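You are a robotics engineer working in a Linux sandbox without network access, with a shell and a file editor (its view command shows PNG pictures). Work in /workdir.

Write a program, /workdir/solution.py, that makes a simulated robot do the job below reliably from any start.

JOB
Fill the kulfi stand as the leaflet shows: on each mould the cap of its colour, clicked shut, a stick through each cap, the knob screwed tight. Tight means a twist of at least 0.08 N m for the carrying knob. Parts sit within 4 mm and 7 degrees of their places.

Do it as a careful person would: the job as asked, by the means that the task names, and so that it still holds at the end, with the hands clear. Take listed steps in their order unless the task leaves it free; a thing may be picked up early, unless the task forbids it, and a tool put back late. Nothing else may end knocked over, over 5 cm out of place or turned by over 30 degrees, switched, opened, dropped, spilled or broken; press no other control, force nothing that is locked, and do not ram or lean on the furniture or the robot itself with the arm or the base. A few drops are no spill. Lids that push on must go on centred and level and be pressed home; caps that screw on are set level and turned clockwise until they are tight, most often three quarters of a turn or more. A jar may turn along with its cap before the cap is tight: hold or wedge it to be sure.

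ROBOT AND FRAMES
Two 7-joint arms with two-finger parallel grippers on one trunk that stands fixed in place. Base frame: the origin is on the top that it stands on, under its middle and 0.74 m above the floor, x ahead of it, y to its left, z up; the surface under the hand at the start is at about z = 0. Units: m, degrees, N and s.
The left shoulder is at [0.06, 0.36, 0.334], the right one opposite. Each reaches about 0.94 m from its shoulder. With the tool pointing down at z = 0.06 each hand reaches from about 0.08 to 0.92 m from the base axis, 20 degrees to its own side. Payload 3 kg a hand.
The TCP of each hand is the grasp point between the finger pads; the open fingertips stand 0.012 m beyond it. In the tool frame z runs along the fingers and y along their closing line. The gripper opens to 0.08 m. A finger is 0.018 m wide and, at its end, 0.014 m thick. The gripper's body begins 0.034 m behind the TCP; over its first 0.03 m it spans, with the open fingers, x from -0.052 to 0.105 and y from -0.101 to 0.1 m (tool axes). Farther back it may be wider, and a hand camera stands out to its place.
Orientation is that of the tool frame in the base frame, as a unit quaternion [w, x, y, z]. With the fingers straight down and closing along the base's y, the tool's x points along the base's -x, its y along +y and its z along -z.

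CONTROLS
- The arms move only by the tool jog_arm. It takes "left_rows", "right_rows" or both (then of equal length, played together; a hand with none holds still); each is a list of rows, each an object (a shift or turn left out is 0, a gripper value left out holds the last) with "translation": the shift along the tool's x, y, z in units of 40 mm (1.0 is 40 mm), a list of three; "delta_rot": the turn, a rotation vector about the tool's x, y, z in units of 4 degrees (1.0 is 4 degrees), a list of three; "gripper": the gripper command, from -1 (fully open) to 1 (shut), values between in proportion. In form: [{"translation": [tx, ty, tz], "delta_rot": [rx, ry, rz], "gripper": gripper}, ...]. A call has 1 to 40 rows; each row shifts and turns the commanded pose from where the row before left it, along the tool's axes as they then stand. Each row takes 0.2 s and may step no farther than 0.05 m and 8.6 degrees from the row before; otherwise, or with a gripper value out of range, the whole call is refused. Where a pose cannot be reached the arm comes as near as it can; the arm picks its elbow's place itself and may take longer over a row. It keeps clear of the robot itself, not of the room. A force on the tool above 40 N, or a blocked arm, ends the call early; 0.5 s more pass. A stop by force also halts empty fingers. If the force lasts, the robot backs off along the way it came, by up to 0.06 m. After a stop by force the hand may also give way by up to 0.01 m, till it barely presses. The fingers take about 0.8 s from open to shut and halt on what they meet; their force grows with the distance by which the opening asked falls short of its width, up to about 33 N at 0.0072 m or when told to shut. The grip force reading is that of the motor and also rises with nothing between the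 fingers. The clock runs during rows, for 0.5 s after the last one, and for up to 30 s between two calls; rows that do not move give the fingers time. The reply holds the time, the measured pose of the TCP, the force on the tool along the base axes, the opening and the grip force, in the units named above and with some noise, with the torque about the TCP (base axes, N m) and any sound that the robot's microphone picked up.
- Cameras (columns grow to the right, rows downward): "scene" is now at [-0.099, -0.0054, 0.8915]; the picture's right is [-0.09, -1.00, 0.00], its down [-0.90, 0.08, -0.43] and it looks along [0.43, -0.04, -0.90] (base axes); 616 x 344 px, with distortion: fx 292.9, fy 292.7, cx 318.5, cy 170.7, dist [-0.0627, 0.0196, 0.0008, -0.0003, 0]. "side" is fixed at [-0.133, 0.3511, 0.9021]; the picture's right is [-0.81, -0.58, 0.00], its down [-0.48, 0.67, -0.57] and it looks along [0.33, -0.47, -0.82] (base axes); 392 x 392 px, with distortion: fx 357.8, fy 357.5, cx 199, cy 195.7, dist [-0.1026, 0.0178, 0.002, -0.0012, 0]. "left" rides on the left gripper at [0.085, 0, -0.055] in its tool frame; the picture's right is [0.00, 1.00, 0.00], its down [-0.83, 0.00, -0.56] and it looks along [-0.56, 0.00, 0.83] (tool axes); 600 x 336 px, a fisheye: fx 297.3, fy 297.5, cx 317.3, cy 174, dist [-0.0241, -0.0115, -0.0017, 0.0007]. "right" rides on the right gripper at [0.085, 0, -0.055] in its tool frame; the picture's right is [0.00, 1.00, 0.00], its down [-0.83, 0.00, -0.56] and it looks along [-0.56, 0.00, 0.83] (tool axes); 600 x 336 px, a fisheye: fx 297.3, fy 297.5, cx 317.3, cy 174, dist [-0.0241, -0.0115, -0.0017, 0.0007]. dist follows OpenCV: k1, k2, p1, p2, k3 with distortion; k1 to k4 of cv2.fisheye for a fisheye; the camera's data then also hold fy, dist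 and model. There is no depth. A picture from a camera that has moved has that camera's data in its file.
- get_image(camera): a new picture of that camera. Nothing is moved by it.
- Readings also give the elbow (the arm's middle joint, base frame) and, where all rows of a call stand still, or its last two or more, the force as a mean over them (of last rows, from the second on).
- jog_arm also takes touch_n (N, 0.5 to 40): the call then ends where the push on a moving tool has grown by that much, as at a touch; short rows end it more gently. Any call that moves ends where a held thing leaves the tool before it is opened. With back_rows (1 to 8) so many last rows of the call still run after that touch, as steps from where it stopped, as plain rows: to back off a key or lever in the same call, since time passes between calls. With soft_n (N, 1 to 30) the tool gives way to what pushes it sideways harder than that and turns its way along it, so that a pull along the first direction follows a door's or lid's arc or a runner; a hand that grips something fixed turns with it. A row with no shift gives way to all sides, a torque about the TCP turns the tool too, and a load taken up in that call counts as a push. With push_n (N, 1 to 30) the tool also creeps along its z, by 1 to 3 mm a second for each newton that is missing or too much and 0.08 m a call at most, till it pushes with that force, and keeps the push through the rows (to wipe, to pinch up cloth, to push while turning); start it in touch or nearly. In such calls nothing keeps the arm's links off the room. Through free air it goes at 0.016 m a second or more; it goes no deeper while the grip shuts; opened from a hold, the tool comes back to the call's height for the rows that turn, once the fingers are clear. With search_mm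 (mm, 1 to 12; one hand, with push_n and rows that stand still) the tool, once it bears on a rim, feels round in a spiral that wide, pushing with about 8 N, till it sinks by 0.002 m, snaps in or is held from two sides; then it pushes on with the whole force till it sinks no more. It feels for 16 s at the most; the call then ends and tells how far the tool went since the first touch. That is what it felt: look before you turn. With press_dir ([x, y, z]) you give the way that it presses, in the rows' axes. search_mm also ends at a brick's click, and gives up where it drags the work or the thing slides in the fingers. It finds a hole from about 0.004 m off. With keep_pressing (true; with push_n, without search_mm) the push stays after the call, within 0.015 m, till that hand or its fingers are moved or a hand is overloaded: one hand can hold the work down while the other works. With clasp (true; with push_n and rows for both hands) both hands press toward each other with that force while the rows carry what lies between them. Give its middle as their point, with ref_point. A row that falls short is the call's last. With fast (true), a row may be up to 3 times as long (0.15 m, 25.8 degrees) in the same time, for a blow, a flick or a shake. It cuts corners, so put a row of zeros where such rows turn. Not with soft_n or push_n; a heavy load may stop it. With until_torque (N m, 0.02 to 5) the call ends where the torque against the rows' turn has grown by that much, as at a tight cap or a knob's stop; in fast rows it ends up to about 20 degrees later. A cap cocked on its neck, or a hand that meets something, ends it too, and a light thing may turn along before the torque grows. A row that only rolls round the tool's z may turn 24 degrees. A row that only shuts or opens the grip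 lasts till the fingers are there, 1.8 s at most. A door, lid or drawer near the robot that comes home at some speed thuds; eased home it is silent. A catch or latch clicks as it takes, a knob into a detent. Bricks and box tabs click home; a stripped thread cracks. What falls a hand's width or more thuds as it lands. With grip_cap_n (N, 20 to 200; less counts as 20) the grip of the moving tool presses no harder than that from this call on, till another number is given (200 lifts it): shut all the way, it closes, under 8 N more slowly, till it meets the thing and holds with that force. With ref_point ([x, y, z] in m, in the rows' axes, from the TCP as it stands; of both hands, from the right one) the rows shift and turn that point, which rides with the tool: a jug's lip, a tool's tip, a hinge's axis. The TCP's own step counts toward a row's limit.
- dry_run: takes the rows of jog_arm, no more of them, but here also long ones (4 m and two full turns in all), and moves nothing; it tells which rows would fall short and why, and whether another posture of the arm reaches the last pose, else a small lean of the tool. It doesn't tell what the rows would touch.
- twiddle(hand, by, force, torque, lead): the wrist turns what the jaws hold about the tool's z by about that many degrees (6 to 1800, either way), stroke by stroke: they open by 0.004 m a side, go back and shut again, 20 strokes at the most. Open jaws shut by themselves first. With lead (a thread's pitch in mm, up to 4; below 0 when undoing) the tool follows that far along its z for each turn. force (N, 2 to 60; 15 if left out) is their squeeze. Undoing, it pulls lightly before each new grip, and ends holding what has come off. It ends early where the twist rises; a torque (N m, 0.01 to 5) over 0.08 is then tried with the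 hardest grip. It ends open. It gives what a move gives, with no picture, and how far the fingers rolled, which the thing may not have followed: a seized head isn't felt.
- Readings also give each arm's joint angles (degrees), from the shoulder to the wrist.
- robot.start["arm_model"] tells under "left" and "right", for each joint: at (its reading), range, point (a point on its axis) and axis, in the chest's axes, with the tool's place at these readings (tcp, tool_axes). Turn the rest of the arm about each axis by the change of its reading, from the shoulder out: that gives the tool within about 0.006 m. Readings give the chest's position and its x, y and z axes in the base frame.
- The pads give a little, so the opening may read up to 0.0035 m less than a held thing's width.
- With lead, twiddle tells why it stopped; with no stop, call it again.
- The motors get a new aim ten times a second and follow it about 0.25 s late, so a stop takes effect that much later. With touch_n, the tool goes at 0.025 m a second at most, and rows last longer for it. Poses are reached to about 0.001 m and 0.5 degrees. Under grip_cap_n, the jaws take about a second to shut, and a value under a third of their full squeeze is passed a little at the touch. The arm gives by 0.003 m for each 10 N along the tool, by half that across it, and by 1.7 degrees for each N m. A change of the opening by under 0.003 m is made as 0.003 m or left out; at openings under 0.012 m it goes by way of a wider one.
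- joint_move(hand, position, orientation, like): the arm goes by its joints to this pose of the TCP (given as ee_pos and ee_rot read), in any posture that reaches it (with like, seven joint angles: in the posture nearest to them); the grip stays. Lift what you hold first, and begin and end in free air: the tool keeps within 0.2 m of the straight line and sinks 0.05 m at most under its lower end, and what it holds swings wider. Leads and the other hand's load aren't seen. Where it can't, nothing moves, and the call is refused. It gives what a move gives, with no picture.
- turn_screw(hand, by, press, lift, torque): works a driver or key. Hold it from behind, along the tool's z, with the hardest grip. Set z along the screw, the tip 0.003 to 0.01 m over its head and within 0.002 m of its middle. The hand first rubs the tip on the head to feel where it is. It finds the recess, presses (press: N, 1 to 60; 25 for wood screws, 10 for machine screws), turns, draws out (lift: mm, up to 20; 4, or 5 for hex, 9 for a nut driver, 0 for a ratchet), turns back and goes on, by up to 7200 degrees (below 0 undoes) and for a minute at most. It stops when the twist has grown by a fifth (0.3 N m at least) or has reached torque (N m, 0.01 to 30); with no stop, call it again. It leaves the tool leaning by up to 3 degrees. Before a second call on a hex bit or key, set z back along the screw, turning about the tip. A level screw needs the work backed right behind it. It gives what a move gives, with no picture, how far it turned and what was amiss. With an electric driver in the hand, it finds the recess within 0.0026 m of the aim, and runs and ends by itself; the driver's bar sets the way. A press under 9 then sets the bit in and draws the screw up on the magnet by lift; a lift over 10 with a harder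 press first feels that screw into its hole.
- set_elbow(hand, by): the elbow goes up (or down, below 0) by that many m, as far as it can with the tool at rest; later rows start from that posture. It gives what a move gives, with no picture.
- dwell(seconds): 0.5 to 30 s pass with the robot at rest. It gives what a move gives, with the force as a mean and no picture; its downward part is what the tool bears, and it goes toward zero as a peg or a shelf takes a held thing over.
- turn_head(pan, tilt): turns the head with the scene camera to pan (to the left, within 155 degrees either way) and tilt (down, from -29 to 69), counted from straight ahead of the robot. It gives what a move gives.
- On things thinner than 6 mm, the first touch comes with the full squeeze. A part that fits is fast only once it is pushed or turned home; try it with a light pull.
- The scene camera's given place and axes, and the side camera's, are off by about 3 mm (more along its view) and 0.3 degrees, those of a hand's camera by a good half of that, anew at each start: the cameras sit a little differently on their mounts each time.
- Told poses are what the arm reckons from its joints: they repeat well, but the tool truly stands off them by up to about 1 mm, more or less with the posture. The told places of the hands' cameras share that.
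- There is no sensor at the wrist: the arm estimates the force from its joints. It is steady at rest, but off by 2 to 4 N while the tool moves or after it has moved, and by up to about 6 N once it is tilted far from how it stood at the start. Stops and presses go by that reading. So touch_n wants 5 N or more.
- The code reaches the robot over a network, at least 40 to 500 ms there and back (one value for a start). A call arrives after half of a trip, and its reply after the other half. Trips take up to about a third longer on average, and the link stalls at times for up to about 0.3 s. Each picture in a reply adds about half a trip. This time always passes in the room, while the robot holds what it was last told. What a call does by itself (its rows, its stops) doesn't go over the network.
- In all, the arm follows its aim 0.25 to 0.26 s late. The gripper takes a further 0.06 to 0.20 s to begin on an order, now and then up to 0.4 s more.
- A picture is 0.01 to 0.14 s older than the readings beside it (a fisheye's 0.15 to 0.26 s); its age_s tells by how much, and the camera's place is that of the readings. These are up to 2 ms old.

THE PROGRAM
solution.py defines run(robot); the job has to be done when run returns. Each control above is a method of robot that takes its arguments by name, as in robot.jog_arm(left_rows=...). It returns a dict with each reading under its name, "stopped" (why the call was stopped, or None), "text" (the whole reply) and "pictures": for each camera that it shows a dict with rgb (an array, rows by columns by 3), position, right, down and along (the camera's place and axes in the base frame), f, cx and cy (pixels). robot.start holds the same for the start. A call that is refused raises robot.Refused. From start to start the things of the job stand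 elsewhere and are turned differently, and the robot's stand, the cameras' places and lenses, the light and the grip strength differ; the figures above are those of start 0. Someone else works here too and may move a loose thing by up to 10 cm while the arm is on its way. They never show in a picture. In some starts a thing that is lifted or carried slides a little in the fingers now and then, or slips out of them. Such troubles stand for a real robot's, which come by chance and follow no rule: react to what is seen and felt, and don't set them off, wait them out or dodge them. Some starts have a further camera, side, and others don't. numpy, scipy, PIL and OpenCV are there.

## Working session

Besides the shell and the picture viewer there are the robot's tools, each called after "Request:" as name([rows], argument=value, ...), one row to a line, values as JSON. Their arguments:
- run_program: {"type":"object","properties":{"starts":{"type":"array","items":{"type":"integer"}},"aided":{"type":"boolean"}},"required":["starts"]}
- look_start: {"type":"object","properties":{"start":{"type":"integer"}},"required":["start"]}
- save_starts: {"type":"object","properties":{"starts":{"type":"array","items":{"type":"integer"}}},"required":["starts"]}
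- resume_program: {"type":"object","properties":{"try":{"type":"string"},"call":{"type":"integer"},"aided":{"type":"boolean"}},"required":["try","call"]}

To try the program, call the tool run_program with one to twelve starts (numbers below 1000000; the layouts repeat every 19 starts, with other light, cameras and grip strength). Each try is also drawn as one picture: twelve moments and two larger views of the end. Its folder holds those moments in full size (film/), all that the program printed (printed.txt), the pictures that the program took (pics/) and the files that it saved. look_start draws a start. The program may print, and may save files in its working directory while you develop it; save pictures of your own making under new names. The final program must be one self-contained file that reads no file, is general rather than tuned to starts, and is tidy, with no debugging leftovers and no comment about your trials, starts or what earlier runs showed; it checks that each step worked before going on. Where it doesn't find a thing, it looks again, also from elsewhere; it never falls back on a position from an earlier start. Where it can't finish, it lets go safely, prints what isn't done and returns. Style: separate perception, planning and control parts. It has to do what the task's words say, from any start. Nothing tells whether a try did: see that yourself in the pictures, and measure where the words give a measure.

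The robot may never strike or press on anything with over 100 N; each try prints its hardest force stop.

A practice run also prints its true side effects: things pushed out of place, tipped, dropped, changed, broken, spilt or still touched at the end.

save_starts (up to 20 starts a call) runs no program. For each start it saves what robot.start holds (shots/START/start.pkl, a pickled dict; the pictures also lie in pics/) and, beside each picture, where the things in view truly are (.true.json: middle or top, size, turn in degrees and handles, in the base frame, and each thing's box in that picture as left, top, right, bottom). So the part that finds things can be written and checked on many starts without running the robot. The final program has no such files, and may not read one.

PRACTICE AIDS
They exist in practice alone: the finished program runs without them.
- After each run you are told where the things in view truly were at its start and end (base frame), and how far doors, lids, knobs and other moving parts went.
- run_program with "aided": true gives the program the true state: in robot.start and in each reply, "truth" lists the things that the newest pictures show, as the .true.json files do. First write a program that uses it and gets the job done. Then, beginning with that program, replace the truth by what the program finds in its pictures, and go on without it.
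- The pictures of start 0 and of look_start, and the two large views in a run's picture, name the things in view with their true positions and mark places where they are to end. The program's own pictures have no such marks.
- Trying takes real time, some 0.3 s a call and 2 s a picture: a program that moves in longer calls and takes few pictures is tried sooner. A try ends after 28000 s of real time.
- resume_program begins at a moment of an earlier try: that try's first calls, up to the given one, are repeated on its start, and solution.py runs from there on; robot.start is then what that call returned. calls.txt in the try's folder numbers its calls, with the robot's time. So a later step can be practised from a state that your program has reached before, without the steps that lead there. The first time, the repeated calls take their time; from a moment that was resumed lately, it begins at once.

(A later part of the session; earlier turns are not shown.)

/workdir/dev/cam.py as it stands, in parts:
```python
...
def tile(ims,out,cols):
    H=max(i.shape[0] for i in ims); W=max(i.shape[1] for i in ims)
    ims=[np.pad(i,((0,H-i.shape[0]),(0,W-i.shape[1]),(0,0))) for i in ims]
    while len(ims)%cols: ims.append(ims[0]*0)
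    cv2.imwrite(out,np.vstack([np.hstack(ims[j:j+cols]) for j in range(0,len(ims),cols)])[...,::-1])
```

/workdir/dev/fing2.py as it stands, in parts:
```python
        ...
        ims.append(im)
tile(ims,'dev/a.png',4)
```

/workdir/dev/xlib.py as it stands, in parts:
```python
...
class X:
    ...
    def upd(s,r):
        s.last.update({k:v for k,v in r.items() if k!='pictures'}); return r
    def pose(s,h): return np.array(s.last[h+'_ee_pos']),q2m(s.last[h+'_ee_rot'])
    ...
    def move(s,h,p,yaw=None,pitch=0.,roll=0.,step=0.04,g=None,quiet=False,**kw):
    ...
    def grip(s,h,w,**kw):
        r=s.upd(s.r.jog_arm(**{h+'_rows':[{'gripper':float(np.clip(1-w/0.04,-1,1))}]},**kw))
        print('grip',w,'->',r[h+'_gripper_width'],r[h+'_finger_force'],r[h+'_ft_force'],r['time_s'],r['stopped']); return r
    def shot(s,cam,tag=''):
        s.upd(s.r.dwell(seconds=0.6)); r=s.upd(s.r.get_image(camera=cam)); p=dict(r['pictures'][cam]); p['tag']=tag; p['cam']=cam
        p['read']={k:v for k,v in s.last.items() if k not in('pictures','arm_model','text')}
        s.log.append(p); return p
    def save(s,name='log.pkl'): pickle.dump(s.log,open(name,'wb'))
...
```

```bash
cd /workdir; cat runs/007_start0/printed.txt | sed "s/\['truth', 'pictures'\]//; s/'size': [^]]*], //" | cut -c1-420
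```

```text
at mould t 5.7 [0.3029, 0.1146, 0.0831] F [-0.3, 0.0, -0.7] T [0.01, 0.09, 0.12] w 0.0799 0.1 stop None [] 
grip 0 -> 0.0422 33.0 [-0.4, -0.2, -0.7] 7.4 None
lifted t 10.5 [0.3035, 0.1153, 0.1997] F [0.1, -0.6, 0.1] T [-0.08, 0.07, -0.04] w 0.0422 33.1 stop None [] 
hover t 15.0 [0.278, -0.0701, 0.1504] F [-0.3, 0.0, -2.0] T [-0.02, -0.01, -0.03] w 0.0422 32.7 stop None [] 
   truth 1 {'name': 'mango mould', 'centre': [0.278, -0.07, 0.115], 'yaw': -98.0, 'tilt': 0, 'foot_top_z': [0.071, 0.159]}
in t 19.1 [0.2779, -0.0702, 0.0996] F [0.3, 0.2, -0.7] T [-0.01, 0.18, 0.03] w 0.0422 33.4 stop None [] 
seat t 21.1 [0.2785, -0.0703, 0.0912] F [0.3, 0.5, 1.3] T [-0.07, 0.19, -0.01] w 0.0422 33.6 stop stopped in row 7 (left hand): the force on the tool changed by as much as was asked; the commanded pose now lies on the row's line, as far along as the tool got ["stopped in row 7 (left hand): the force on the tool changed by as much as was asked; the commanded pose now lies on the row's line, as far along as the tool go
   truth 2 {'name': 'mango mould', 'centre': [0.278, -0.07, 0.056], 'yaw': -98.0, 'tilt': 0, 'foot_top_z': [0.012, 0.1]}
grip 0.06 -> 0.0603 0.0 [0.8, 0.1, 0.9] 23.4 None
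   truth 3 {'name': 'kulfi stand', 'centre': [0.342, -0.079, 0.074], 'yaw': -169.0, 'tilt': 0, 'foot_top_z': [0.0, 0.147]}
   truth 3 {'name': 'mango mould', 'centre': [0.278, -0.07, 0.056], 'yaw': -98.0, 'tilt': 0, 'foot_top_z': [0.012, 0.1]}
at cap t 37.2 [0.3372, -0.3836, 0.0182] F [-0.6, -0.2, 2.0] T [0.07, -0.02, -0.04] w 0.0799 0.1 stop None [] 
grip 0 -> 0.0496 32.3 [-0.9, -2.0, 0.4] 38.9 None
lifted t 41.2 [0.3373, -0.3842, 0.0603] F [0.5, -0.9, -1.1] T [0.25, 0.07, 0.01] w 0.0496 33.2 stop None [] 
hover t 46.5 [0.278, -0.07, 0.1352] F [0.2, -0.9, 1.7] T [0.3, 0.11, -0.14] w 0.0496 33.3 stop None [] 
   truth 6 {'name': 'yellow mould cap', 'centre': [0.279, -0.072, 0.132], 'yaw': -90.0, 'tilt': 0, 'foot_top_z': [0.12, 0.144]}
touch t 50.9 [0.2779, -0.07, 0.1144] F [-1.9, -0.4, 3.3] T [0.06, 0.03, 0.02] w 0.0496 33.1 stop stopped in row 12 (right hand): the force on the tool changed by as much as was asked; the commanded pose now lies on the row's line, as far along as the tool got ["stopped in row 12 (right hand): the force on the tool changed by as much as was asked; the commanded pose now lies on the row's line, as far along as the tool
   truth 7 {'name': 'yellow mould cap', 'centre': [0.28, -0.072, 0.111], 'yaw': -90.0, 'tilt': 0, 'foot_top_z': [0.1, 0.123]}
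push 5 {} t 54.4 [0.278, -0.0697, 0.1133] F [-2.0, -0.2, 4.8] T [0.15, 0.1, 0.2] w 0.0492 32.5 stop None [] 
push 10 {} t 56.6 [0.2781, -0.0694, 0.1059] F [-0.9, 1.0, 7.4] T [0.19, 0.08, 0.11] w 0.0492 32.4 stop None [] 
push 15 {} t 58.8 [0.2786, -0.0691, 0.1057] F [-2.8, 0.8, 16.0] T [0.09, 0.03, -0.09] w 0.0492 33.2 stop None [] 
push 20 {} t 61.0 [0.2786, -0.069, 0.1054] F [-2.5, -0.2, 19.3] T [-0.01, -0.2, -0.13] w 0.0492 32.7 stop None [] 
push 25 {} t 63.2 [0.2783, -0.0687, 0.1031] F [-2.3, -0.7, 25.1] T [0.1, 0.08, -0.12] w 0.0492 32.3 stop None ['heard: snap'] ['heard', 'truth', 'pictures']
push 30 {} t 65.3 [0.2794, -0.069, 0.0981] F [-2.2, -2.2, 28.3] T [0.0, 0.03, 0.02] w 0.0485 30.1 stop None [] 
   truth 8 {'name': 'yellow mould cap', 'centre': [0.28, -0.071, 0.101], 'yaw': -82.0, 'tilt': 1, 'foot_top_z': [0.09, 0.113]}
grip 0.07 -> 0.0707 0.0 [0.5, 0.0, -1.1] 68.9 None
   truth 9 {'name': 'kulfi stand', 'centre': [0.342, -0.079, 0.074], 'yaw': -169.0, 'tilt': 0, 'foot_top_z': [0.0, 0.147]}
   truth 9 {'name': 'mango mould', 'centre': [0.279, -0.071, 0.056], 'yaw': -92.0, 'tilt': 0, 'foot_top_z': [0.012, 0.1]}
   truth 9 {'name': 'yellow mould cap', 'centre': [0.279, -0.071, 0.102], 'yaw': -82.0, 'tilt': 0, 'foot_top_z': [0.09, 0.113]}
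at knob t 80.1 [0.3473, -0.4872, 0.0283] F [-0.3, 0.0, 2.4] T [-0.02, 0.16, 0.07] w 0.0707 0.1 stop None [] 
grip 0 -> 0.0322 33.4 [-0.3, -0.1, 2.3] 81.3 None
lifted t 83.6 [0.3467, -0.4873, 0.0803] F [0.2, -1.9, -0.2] T [0.31, 0.06, -0.03] w 0.0322 32.4 stop None [] 
hover t 89.2 [0.3423, -0.0792, 0.1902] F [0.0, 0.0, 1.4] T [0.13, 0.18, -0.05] w 0.0322 32.7 stop None [] 
touch t 93.5 [0.3423, -0.0789, 0.1716] F [-1.2, -0.4, 2.9] T [0.1, -0.06, -0.04] w 0.0322 33.1 stop stopped in row 12 (right hand): the force on the tool changed by as much as was asked; the commanded pose now lies on the row's line, as far along as the tool got ["stopped in row 12 (right hand): the force on the tool changed by as much as was asked; the commanded pose now lies on the row's line, as far along as the t
twiddle t 117.0 [0.3418, -0.0789, 0.1689] F [1.1, -1.4, 1.6] T [0.11, 0.35, -0.02] w 0.0004 0.0 stop the grip shut on nothing ['heard: thud', 'fingers rolled: 0.0', 'strokes: 0', 'stopped: the grip shut on nothing'] ['heard', 'fingers rolled', 'strokes', 'truth', 'pictures']
   truth 14 {'name': 'kulfi stand', 'centre': [0.342, -0.079, 0.074], 'yaw': -169.0, 'tilt': 0, 'foot_top_z': [0.0, 0.147]}
twiddle t 120.4 [0.3418, -0.0789, 0.1689] F [1.1, -1.5, 1.3] T [0.11, 0.35, -0.01] w 0.0004 0.1 stop the jaws are shut, and hold nothing ['fingers rolled: 0.0', 'strokes: 0', 'stopped: the jaws are shut, and hold nothing'] ['fingers rolled', 'strokes', 'truth', 'pictures']
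   truth 15 {'name': 'kulfi stand', 'centre': [0.342, -0.079, 0.074], 'yaw': -169.0, 'tilt': 0, 'foot_top_z': [0.0, 0.147]}
twiddle t 123.8 [0.3418, -0.0789, 0.1689] F [1.2, -1.5, 1.5] T [0.11, 0.36, -0.01] w 0.0004 0.2 stop the jaws are shut, and hold nothing ['fingers rolled: 0.0', 'strokes: 0', 'stopped: the jaws are shut, and hold nothing'] ['fingers rolled', 'strokes', 'truth', 'pictures']
   truth 16 {'name': 'kulfi stand', 'centre': [0.342, -0.079, 0.074], 'yaw': -169.0, 'tilt': 0, 'foot_top_z': [0.0, 0.147]}
grip 0.06 -> 0.0596 0.0 [1.2, -1.3, 1.5] 126.5 None
at stick t 138.9 [0.3398, -0.0791, 0.2136] F [0.2, -0.1, -0.5] T [-0.02, 0.07, 0.05] w 0.0296 0.0 stop None ['right hand out of reach, approached as far as the arm can: row 1 (row 1: joint 2, 7 at its end (1 is at the shoulder); short by 0.01 m and 5.0 degrees)'] 
grip 0 -> 0.0 25.8 [0.1, 0.7, 0.9] 140.1 None
lifted t 142.2 [0.3385, -0.0786, 0.213] F [0.0, -0.4, 1.6] T [0.04, 0.14, -0.03] w 0.0 25.9 stop None ['right hand out of reach, approached as far as the arm can: row 1 (row 1: joint 2, 7 at its end (1 is at the shoulder); short by 0.01 m and 5.0 degrees)'] 
hover t 151.3 [0.2744, -0.0482, 0.2695] F [0.5, -1.8, -0.6] T [0.26, -0.06, -0.06] w 0.0 25.2 stop None ['right hand out of reach, approached as far as the arm can: row 1 (row 1: joint 2, 7 at its end (1 is at the shoulder); short by 0.006 m and 7.0 degrees)'] 
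touch t 158.8 [0.2371, -0.0467, 0.2531] F [0.1, -1.9, 1.7] T [0.26, -0.01, 0.03] w 0.0 26.0 stop None [] 
down t 160.9 [0.2372, -0.0467, 0.2531] F [0.1, -1.9, 1.4] T [0.27, -0.01, 0.03] w 0.0 25.9 stop None ['right hand out of reach, approached as far as the arm can: row 1 (row 1: joint 2, 7 at its end (1 is at the shoulder); short by 0.004 m and 1.0 degrees)'] 
down t 161.7 [0.2362, -0.0465, 0.2523] F [0.4, -0.8, 1.9] T [0.24, 0.06, -0.07] w 0.0 25.4 stop None ['right hand out of reach, approached as far as the arm can: row 1 (row 1: joint 2, 7 at its end (1 is at the shoulder); short by 0.004 m and 1.0 degrees)'] 
down t 162.5 [0.2361, -0.0465, 0.2513] F [0.3, -0.8, 2.4] T [0.15, 0.07, -0.04] w 0.0 25.7 stop None ['right hand out of reach, approached as far as the arm can: row 1 (row 1: joint 2, 7 at its end (1 is at the shoulder); short by 0.003 m and 1.0 degrees)'] 
down t 169.7 [0.2149, -0.0524, 0.2004] F [-0.3, -1.0, 0.6] T [0.08, 0.03, 0.09] w 0.0 25.7 stop None [] 
grip 0.03 -> 0.03 0.0 [-0.1, -1.0, 1.1] 172.2 None
   truth 23 {'name': 'kulfi stand', 'centre': [0.342, -0.079, 0.074], 'yaw': -169.0, 'tilt': 0, 'foot_top_z': [0.0, 0.147]}
   truth 23 {'name': 'mango mould', 'centre': [0.279, -0.071, 0.056], 'yaw': -92.0, 'tilt': 0, 'foot_top_z': [0.012, 0.1]}
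   truth 23 {'name': 'yellow mould cap', 'centre': [0.279, -0.071, 0.102], 'yaw': -82.0, 'tilt': 0, 'foot_top_z': [0.09, 0.113]}
```

```bash
cd /workdir; cat > dev/logsheet.py <<'E'
import sys,pickle,glob; sys.path.insert(0,'dev')
from cam import *
L=pickle.load(open(glob.glob(f'runs/{sys.argv[1]}*/log.pkl')[0],'rb')); cols=int(sys.argv[2]); sc=float(sys.argv[3]); ims=[]
for n in sys.argv[4:]:
    im=L[int(n)]['rgb'][::-1,::-1][:,100:470]; im=cv2.resize((255*(im/255)**0.8).astype(np.uint8),None,fx=sc,fy=sc,interpolation=cv2.INTER_CUBIC); cv2.putText(im,n,(5,15),0,0.5,(255,0,0),1); ims.append(im)
tile(ims,'dev/a.png',cols)
E
python3 dev/logsheet.py 007 4 1.15 0 1 2 3 5 6 7 9 11 12 13 14
```

```text
(no output)
```

View /workdir/dev/a.png

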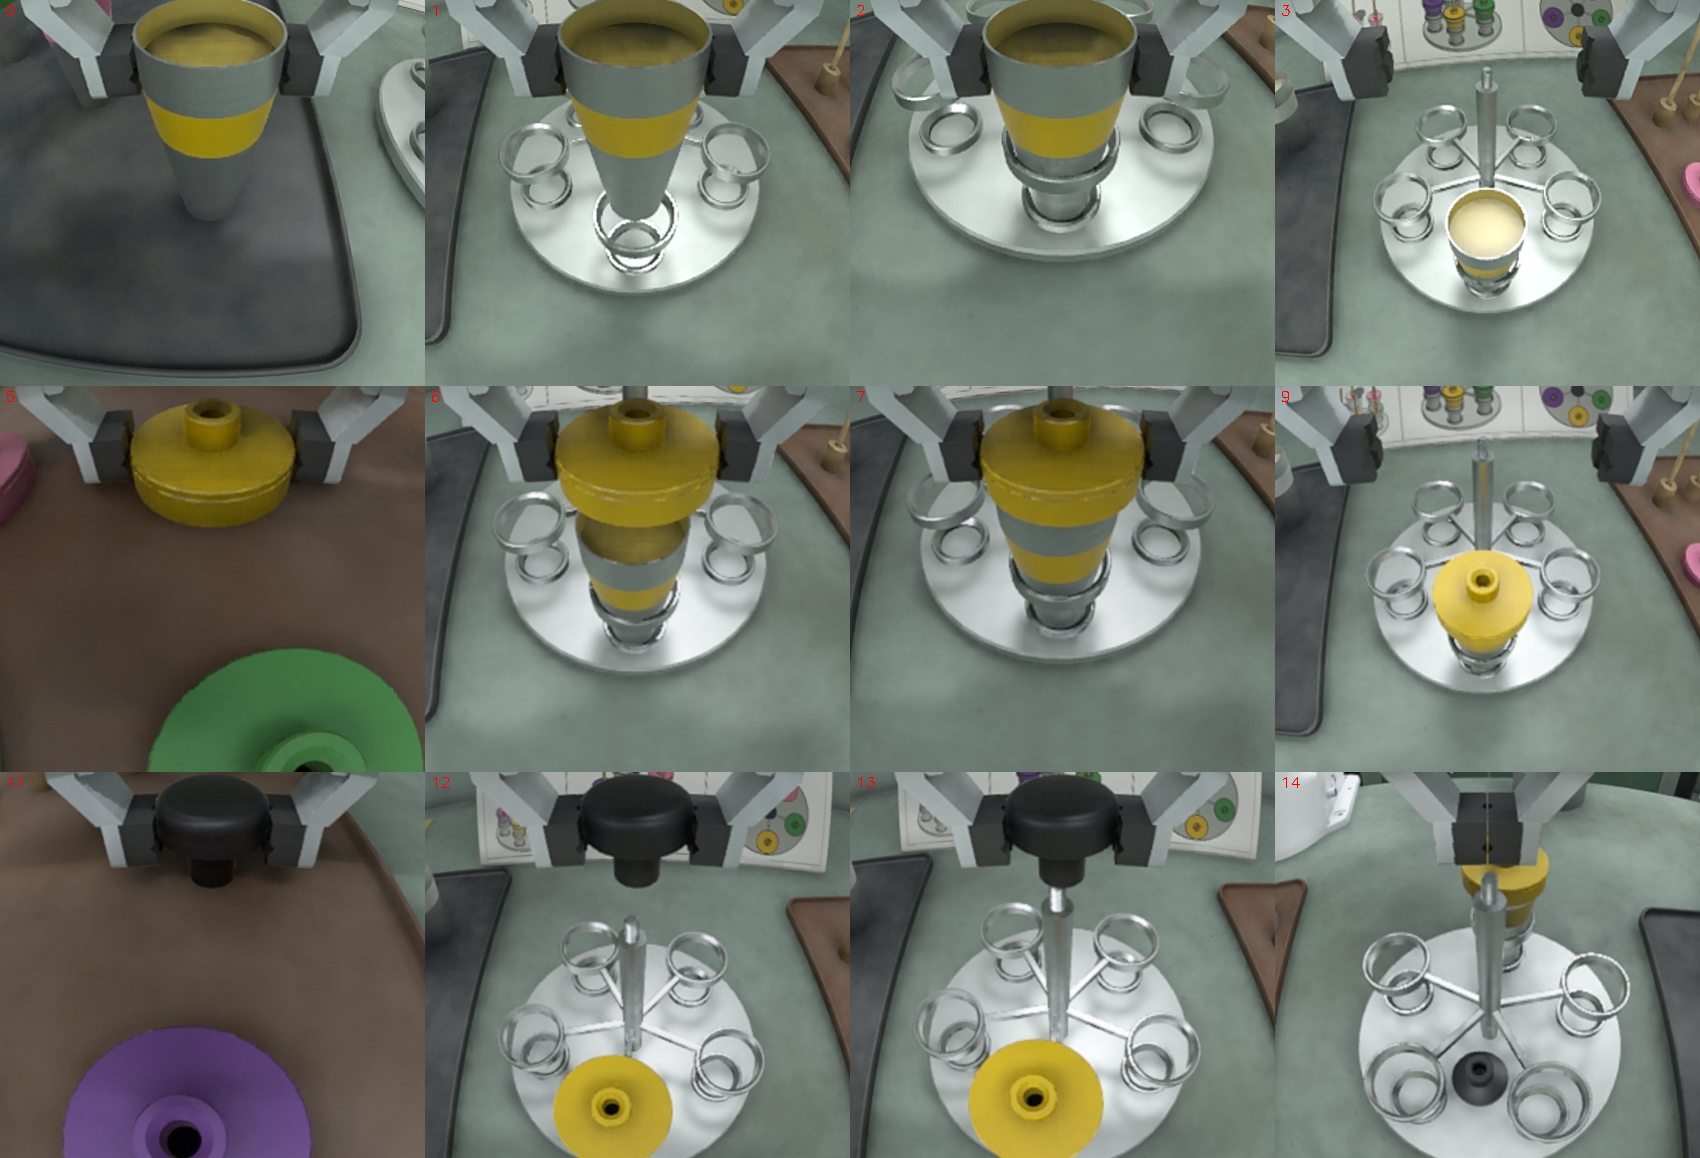

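```bash
cd /workdir; awk '$2>85 && $2<96' runs/007_start0/calls.txt; cat >> dev/xlib.py <<'E'
def helpers(x,robot,sx,sy):
    def show(h,r,tag):
        extra=[l[:110] for l in r['text'].split('\n') if not l.startswith(('left_','right_','time_s','chest','head','left joints','right joints'))]
        R=x.pose(h)[1]
        print(tag,'t',r['time_s'],r[h+'_ee_pos'],'yaw %.0f'%np.degrees(np.arctan2(-R[1,0],-R[0,0])),'F',r[h+'_ft_force'],'Tz',r[h+'_torque'][2],'w',r[h+'_gripper_width'],r[h+'_finger_force'],extra)
    def go(h,p,yaw,tag=None,**kw):
        r=x.move(h,p,yaw,quiet=True,**kw)
        if tag: show(h,r,tag)
        return r
    def tr(h,*names):
        x.shot(h)
        for t in x.last['truth']:
            if any(n in t['name'] for n in names) and np.hypot(t['centre'][0]-sx,t['centre'][1]-sy)<0.1: print('   truth',len(x.log)-1,[v for k,v in t.items() if k not in('box','size')])
    def push(h,n,k=8,**kw): show(h,x.upd(robot.jog_arm(**{h+'_rows':[{}]*k},push_n=n,**kw)),f'push {n} {kw}')
    def sync(h):
        R=x.pose(h)[1]; q=x.last[h+'_joint angles']; g=(q[0]+q[2]-q[6])*(1 if h=='right' else -1); y=np.degrees(np.arctan2(-R[1,0],-R[0,0])); x.yaw[h]=float(y+360*round((g-y)/360))
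    return show,go,tr,push,sync
E
cat > dev/e6.py <<'E'
def run(robot):
    x=X(robot); sx,sy=0.3416,-0.0775; a=np.radians(172.4); rx,ry=0.2785,-0.0692; print(list(robot.start))
    show,go,tr,push,sync=helpers(x,robot,sx,sy); h='right'
    try:
        go(h,[sx,sy,0.19],0); go(h,[sx,sy,0.19],120);go(h,[sx,sy,0.18],120,'hover');tr(h)
        go(h,[sx,sy,0.15],120,'touch',step=0.001,touch_n=5); tr(h)
        push(h,6); push(h,8,search_mm=3); tr(h)
        for i in range(2):
            show(h,x.upd(robot.jog_arm(right_rows=[{'delta_rot':[0,0,2]}]*11,push_n=6,until_torque=0.15)),'turn'); tr(h,'stand')
        for i in range(4):
            r=x.upd(robot.twiddle(hand=h,by=360,force=20,torque=0.12,lead=1.25)); show(h,r,'twiddle'); tr(h,'stand')
        sync(h); print(x.yaw, x.last['right_joint angles'])
        x.grip(h,0.06); go(h,[sx,sy,0.23],x.yaw[h]); go(h,[sx,sy,0.23],0); x.shot(h)
        go(h,[0.432,-0.341,0.22],90,g=0.25); go(h,[0.432,-0.341,0.17],90);go(h,[0.432,-0.341,0.17],90); x.shot(h); go(h,[0.432,-0.341,0.138],90,'at stick',step=0.01); x.grip(h,0); x.shot(h)
        go(h,[0.432,-0.341,0.2],90,'lifted',step=0.01); go(h,[0.432,-0.341,0.31],90); go(h,[rx,ry,0.31],-7.6); go(h,[rx,ry,0.26],-7.6);go(h,[rx,ry,0.26],-7.6,'hover'); tr(h,'stick')
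        go(h,[rx,ry,0.22],-7.6,'touch',step=0.002,touch_n=6); tr(h,'stick')
        for z in(0.2,0.18,0.16,0.13):
            go(h,[rx,ry,z],-7.6,'down',step=0.004,touch_n=10)
        tr(h,'stick'); x.grip(h,0.03); go(h,[rx,ry,0.24],-7.6); tr(h,'stick','yellow','mango','stand')
    finally:
        x.save()
E
cat dev/xlib.py dev/kin.py dev/e6.py > solution.py
```

```text
63 85.2 s jog_arm
64 87.6 s jog_arm
65 88.4 s jog_arm
66 89.2 s jog_arm
67 90.4 s dwell
68 90.4 s get_image
69 93.5 s jog_arm
70 94.7 s dwell
71 94.8 s get_image
```

Request:
resume_program(try="007_start0", call=68, aided=true)

```text
start 0: the program ran to its end; ended at 285 s after 64 calls; force stops 0; side effects: none; picture: runs/008_start0/film.png
truly, at the start (base frame, m): kulfi stand middle [0.342, -0.079, 0.074], turned -169.0 degrees; mango mould middle [0.303, 0.115, 0.048], turned -90.0 degrees; bamboo stick middle [0.426, -0.292, 0.074], turned -83.0 degrees; pista mould middle [0.443, 0.275, 0.048], turned -90.0 degrees; bamboo stick middle [0.432, -0.341, 0.074], turned -83.0 degrees; rose mould middle [0.378, 0.185, 0.048], turned -90.0 degrees; bamboo stick middle [0.439, -0.391, 0.074], turned -83.0 degrees; malai mould middle [0.448, 0.115, 0.048], turned 121.0 degrees; bamboo stick middle [0.445, -0.441, 0.074], turned -83.0 degrees; jamun mould middle [0.164, 0.201, 0.044], turned 107.0 degrees; bamboo stick middle [0.451, -0.49, 0.074], turned -83.0 degrees; yellow mould cap middle [0.337, -0.384, 0.016], turned -83.0 degrees; green mould cap middle [0.248, -0.4, 0.016], turned -83.0 degrees; pink mould cap middle [0.331, -0.299, 0.016], turned -83.0 degrees; white mould cap middle [0.243, -0.315, 0.016], turned -83.0 degrees; purple mould cap middle [0.264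, -0.483, 0.016], turned -83.0 degrees
truly, at the end (base frame, m): kulfi stand middle [0.345, -0.082, 0.074], turned -167.0 degrees; mango mould middle [0.282, -0.077, 0.056], turned -90.0 degrees; bamboo stick middle [0.426, -0.292, 0.074], turned -83.0 degrees; pista mould middle [0.443, 0.275, 0.048], turned -90.0 degrees; bamboo stick middle [0.401, -0.179, 0.012], turned 50.0 degrees; rose mould middle [0.378, 0.185, 0.048], turned -90.0 degrees; bamboo stick middle [0.439, -0.391, 0.074], turned -83.0 degrees; malai mould middle [0.448, 0.115, 0.048], turned 121.0 degrees; bamboo stick middle [0.445, -0.441, 0.074], turned -83.0 degrees; jamun mould middle [0.164, 0.201, 0.044], turned 107.0 degrees; bamboo stick middle [0.451, -0.49, 0.074], turned -83.0 degrees; yellow mould cap middle [0.282, -0.077, 0.102], turned -80.0 degrees; green mould cap middle [0.248, -0.4, 0.016], turned -83.0 degrees; pink mould cap middle [0.331, -0.299, 0.016], turned -83.0 degrees; white mould cap middle [0.243, -0.315, 0.016], turned -83.0 degrees; purple mould cap middle [0.264, -0.483, 0.016], turned -83.0 degrees
fi stand', [0.345, -0.082, 0.074], -167.0, 0, [0.0, 0.147]]
twiddle t 215.1 [0.3449, -0.0819, 0.1639] yaw -56 F [0.3, -0.7, -0.4] Tz -0.07 w 0.0503 0.0 ['fingers rolled: 360.0', 'strokes: 3']
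   truth 7 ['kulfi stand', [0.345, -0.082, 0.074], -167.0, 0, [0.0, 0.147]]
twiddle t 245.7 [0.3452, -0.0819, 0.1636] yaw -56 F [-1.0, 0.1, 0.8] Tz -0.05 w 0.0503 0.1 ['fingers rolled: 360.0', 'strokes: 3']
   truth 8 ['kulfi stand', [0.345, -0.082, 0.074], -167.0, 0, [0.0, 0.147]]
{'left': -0.4588221357139698, 'right': -55.79331224621812} [-1.9, -10.0, 48.5, 155.4, 14.1, 32.9, 90.0]
grip 0.06 -> 0.0607 0.0 [-1.0, 0.3, 0.9] 248.0 None
at stick t 259.7 [0.4322, -0.3408, 0.1383] yaw 90 F [-0.2, -1.1, 1.6] Tz -0.06 w 0.0303 0.1 []
grip 0 -> 0.0052 32.7 [-0.3, -1.2, 1.7] 260.9 None
lifted t 264.3 [0.4317, -0.3412, 0.2005] yaw 90 F [-0.9, -0.6, -1.2] Tz -0.04 w 0.0052 33.0 []
hover t 270.7 [0.2785, -0.0681, 0.2605] yaw -8 F [-0.8, -2.3, 2.4] Tz -0.02 w 0.0052 32.8 []
   truth 12 ['bamboo stick', [0.279, -0.069, 0.196], -177.0, 1, [0.126, 0.266]]
touch t 274.5 [0.279, -0.0682, 0.2478] yaw -8 F [0.6, -0.8, 2.3] Tz -0.09 w 0.0052 32.9 ['stopped in row 9 (right hand): the force on the tool changed by as much as was asked; the commanded pose now l']
   truth 13 ['bamboo stick', [0.28, -0.069, 0.183], -177.0, 1, [0.113, 0.253]]
down t 276.9 [0.2785, -0.0684, 0.2477] yaw -8 F [0.5, 0.3, 1.6] Tz 0.05 w 0.0052 32.6 ['stopped in row 3 (right hand): the force on the tool changed by as much as was asked; the commanded pose now l']
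down t 278.0 [0.2788, -0.0687, 0.2473] yaw -8 F [0.2, -1.0, 2.0] Tz -0.06 w 0.0052 32.8 ['stopped in row 3 (right hand): the force on the tool changed by as much as was asked; the commanded pose now l']
down t 279.1 [0.2792, -0.0688, 0.2469] yaw -8 F [-1.9, 0.7, 1.7] Tz 0.0 w 0.0052 33.0 ['stopped in row 3 (right hand): the force on the tool changed by as much as was asked; the commanded pose now l']
down t 280.3 [0.279, -0.0679, 0.2466] yaw -8 F [-1.2, 0.1, 1.1] Tz 0.01 w 0.0052 33.0 ['stopped in row 3 (right hand): the force on the tool changed by as much as was asked; the commanded pose now l']
   truth 14 ['bamboo stick', [0.278, -0.069, 0.183], -176.0, 1, [0.113, 0.253]]
grip 0.03 -> 0.0303 0.1 [-0.5, 0.4, 1.1] 282.8 None
   truth 15 ['kulfi stand', [0.345, -0.082, 0.074], -167.0, 0, [0.0, 0.147]]
   truth 15 ['mango mould', [0.282, -0.077, 0.056], -90.0, 0, [0.012, 0.1]]
   truth 15 ['yellow mould cap', [0.282, -0.077, 0.102], -80.0, 0, [0.09, 0.113]]
```

```bash
cd /workdir; ls runs; head -c 5000 runs/008*/printed.txt | cut -c1-330
```

```text
002_start7
003_start0
004_start0
005_start0
006_start0
007_start0
008_start0
['stopped', 'text', 'time_s', 'left_ee_pos', 'left_ee_rot', 'left_ft_force', 'left_torque', 'left_gripper_width', 'left_finger_force', 'left_joint angles', 'left_elbow', 'right_ee_pos', 'right_ee_rot', 'right_ft_force', 'right_torque', 'right_gripper_width', 'right_finger_force', 'right_joint angles', 'right_elbow', 'chest posit
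hover t 95.9 [0.3417, -0.0776, 0.18] yaw 120 F [-0.9, -0.1, 1.5] Tz 0.12 w 0.0322 32.8 []
touch t 100.0 [0.3414, -0.0781, 0.1717] yaw 120 F [-1.5, -1.7, 3.1] Tz 0.07 w 0.0322 32.7 ['stopped in row 11 (right hand): the force on the tool changed by as much as was asked; the commanded pose now ']
push 6 {} t 103.5 [0.3414, -0.078, 0.1717] yaw 120 F [-2.0, -2.1, 6.1] Tz 0.08 w 0.0322 32.7 []
push 8 {'search_mm': 3} t 110.2 [0.3435, -0.0809, 0.1659] yaw 120 F [-0.2, 0.4, 2.4] Tz 0.07 w 0.0322 33.6 ['the right tool went since the first touch: [0.0018, -0.0029, -0.0058]', 'stopped in row 8 (right hand): it sank and bears again, or is held from two sides; the commanded pose is now t']
turn t 114.3 [0.3406, -0.0815, 0.1655] yaw 32 F [-10.9, -4.4, 2.5] Tz -0.02 w 0.0322 33.1 []
   truth 3 ['kulfi stand', [0.344, -0.081, 0.074], -168.0, 0, [0.0, 0.147]]
turn t 119.6 [0.3428, -0.0772, 0.1652] yaw -56 F [-4.1, 6.0, 4.8] Tz 0.01 w 0.0322 32.7 []
   truth 4 ['kulfi stand', [0.345, -0.082, 0.074], -167.0, 0, [0.0, 0.147]]
twiddle t 162.2 [0.3448, -0.0814, 0.1654] yaw 124 F [0.5, 0.0, 0.2] Tz 0.02 w 0.0503 0.1 ['fingers rolled: 360.0', 'strokes: 4']
   truth 5 ['kulfi stand', [0.345, -0.082, 0.074], -167.0, 0, [0.0, 0.147]]
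twiddle t 184.4 [0.3449, -0.0816, 0.1651] yaw -56 F [-0.7, -0.2, 1.0] Tz -0.07 w 0.0496 0.2 ['fingers rolled: 360.0', 'strokes: 3']
   truth 6 ['kulfi stand', [0.345, -0.082, 0.074], -167.0, 0, [0.0, 0.147]]
twiddle t 215.1 [0.3449, -0.0819, 0.1639] yaw -56 F [0.3, -0.7, -0.4] Tz -0.07 w 0.0503 0.0 ['fingers rolled: 360.0', 'strokes: 3']
   truth 7 ['kulfi stand', [0.345, -0.082, 0.074], -167.0, 0, [0.0, 0.147]]
twiddle t 245.7 [0.3452, -0.0819, 0.1636] yaw -56 F [-1.0, 0.1, 0.8] Tz -0.05 w 0.0503 0.1 ['fingers rolled: 360.0', 'strokes: 3']
   truth 8 ['kulfi stand', [0.345, -0.082, 0.074], -167.0, 0, [0.0, 0.147]]
{'left': -0.4588221357139698, 'right': -55.79331224621812} [-1.9, -10.0, 48.5, 155.4, 14.1, 32.9, 90.0]
grip 0.06 -> 0.0607 0.0 [-1.0, 0.3, 0.9] 248.0 None
at stick t 259.7 [0.4322, -0.3408, 0.1383] yaw 90 F [-0.2, -1.1, 1.6] Tz -0.06 w 0.0303 0.1 []
grip 0 -> 0.0052 32.7 [-0.3, -1.2, 1.7] 260.9 None
lifted t 264.3 [0.4317, -0.3412, 0.2005] yaw 90 F [-0.9, -0.6, -1.2] Tz -0.04 w 0.0052 33.0 []
hover t 270.7 [0.2785, -0.0681, 0.2605] yaw -8 F [-0.8, -2.3, 2.4] Tz -0.02 w 0.0052 32.8 []
   truth 12 ['bamboo stick', [0.279, -0.069, 0.196], -177.0, 1, [0.126, 0.266]]
touch t 274.5 [0.279, -0.0682, 0.2478] yaw -8 F [0.6, -0.8, 2.3] Tz -0.09 w 0.0052 32.9 ['stopped in row 9 (right hand): the force on the tool changed by as much as was asked; the commanded pose now l']
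   truth 13 ['bamboo stick', [0.28, -0.069, 0.183], -177.0, 1, [0.113, 0.253]]
down t 276.9 [0.2785, -0.0684, 0.2477] yaw -8 F [0.5, 0.3, 1.6] Tz 0.05 w 0.0052 32.6 ['stopped in row 3 (right hand): the force on the tool changed by as much as was asked; the commanded pose now l']
down t 278.0 [0.2788, -0.0687, 0.2473] yaw -8 F [0.2, -1.0, 2.0] Tz -0.06 w 0.0052 32.8 ['stopped in row 3 (right hand): the force on the tool changed by as much as was asked; the commanded pose now l']
down t 279.1 [0.2792, -0.0688, 0.2469] yaw -8 F [-1.9, 0.7, 1.7] Tz 0.0 w 0.0052 33.0 ['stopped in row 3 (right hand): the force on the tool changed by as much as was asked; the commanded pose now l']
down t 280.3 [0.279, -0.0679, 0.2466] yaw -8 F [-1.2, 0.1, 1.1] Tz 0.01 w 0.0052 33.0 ['stopped in row 3 (right hand): the force on the tool changed by as much as was asked; the commanded pose now l']
   truth 14 ['bamboo stick', [0.278, -0.069, 0.183], -176.0, 1, [0.113, 0.253]]
grip 0.03 -> 0.0303 0.1 [-0.5, 0.4, 1.1] 282.8 None
   truth 15 ['kulfi stand', [0.345, -0.082, 0.074], -167.0, 0, [0.0, 0.147]]
   truth 15 ['mango mould', [0.282, -0.077, 0.056], -90.0, 0, [0.012, 0.1]]
   truth 15 ['yellow mould cap', [0.282, -0.077, 0.102], -80.0, 0, [0.09, 0.113]]
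```

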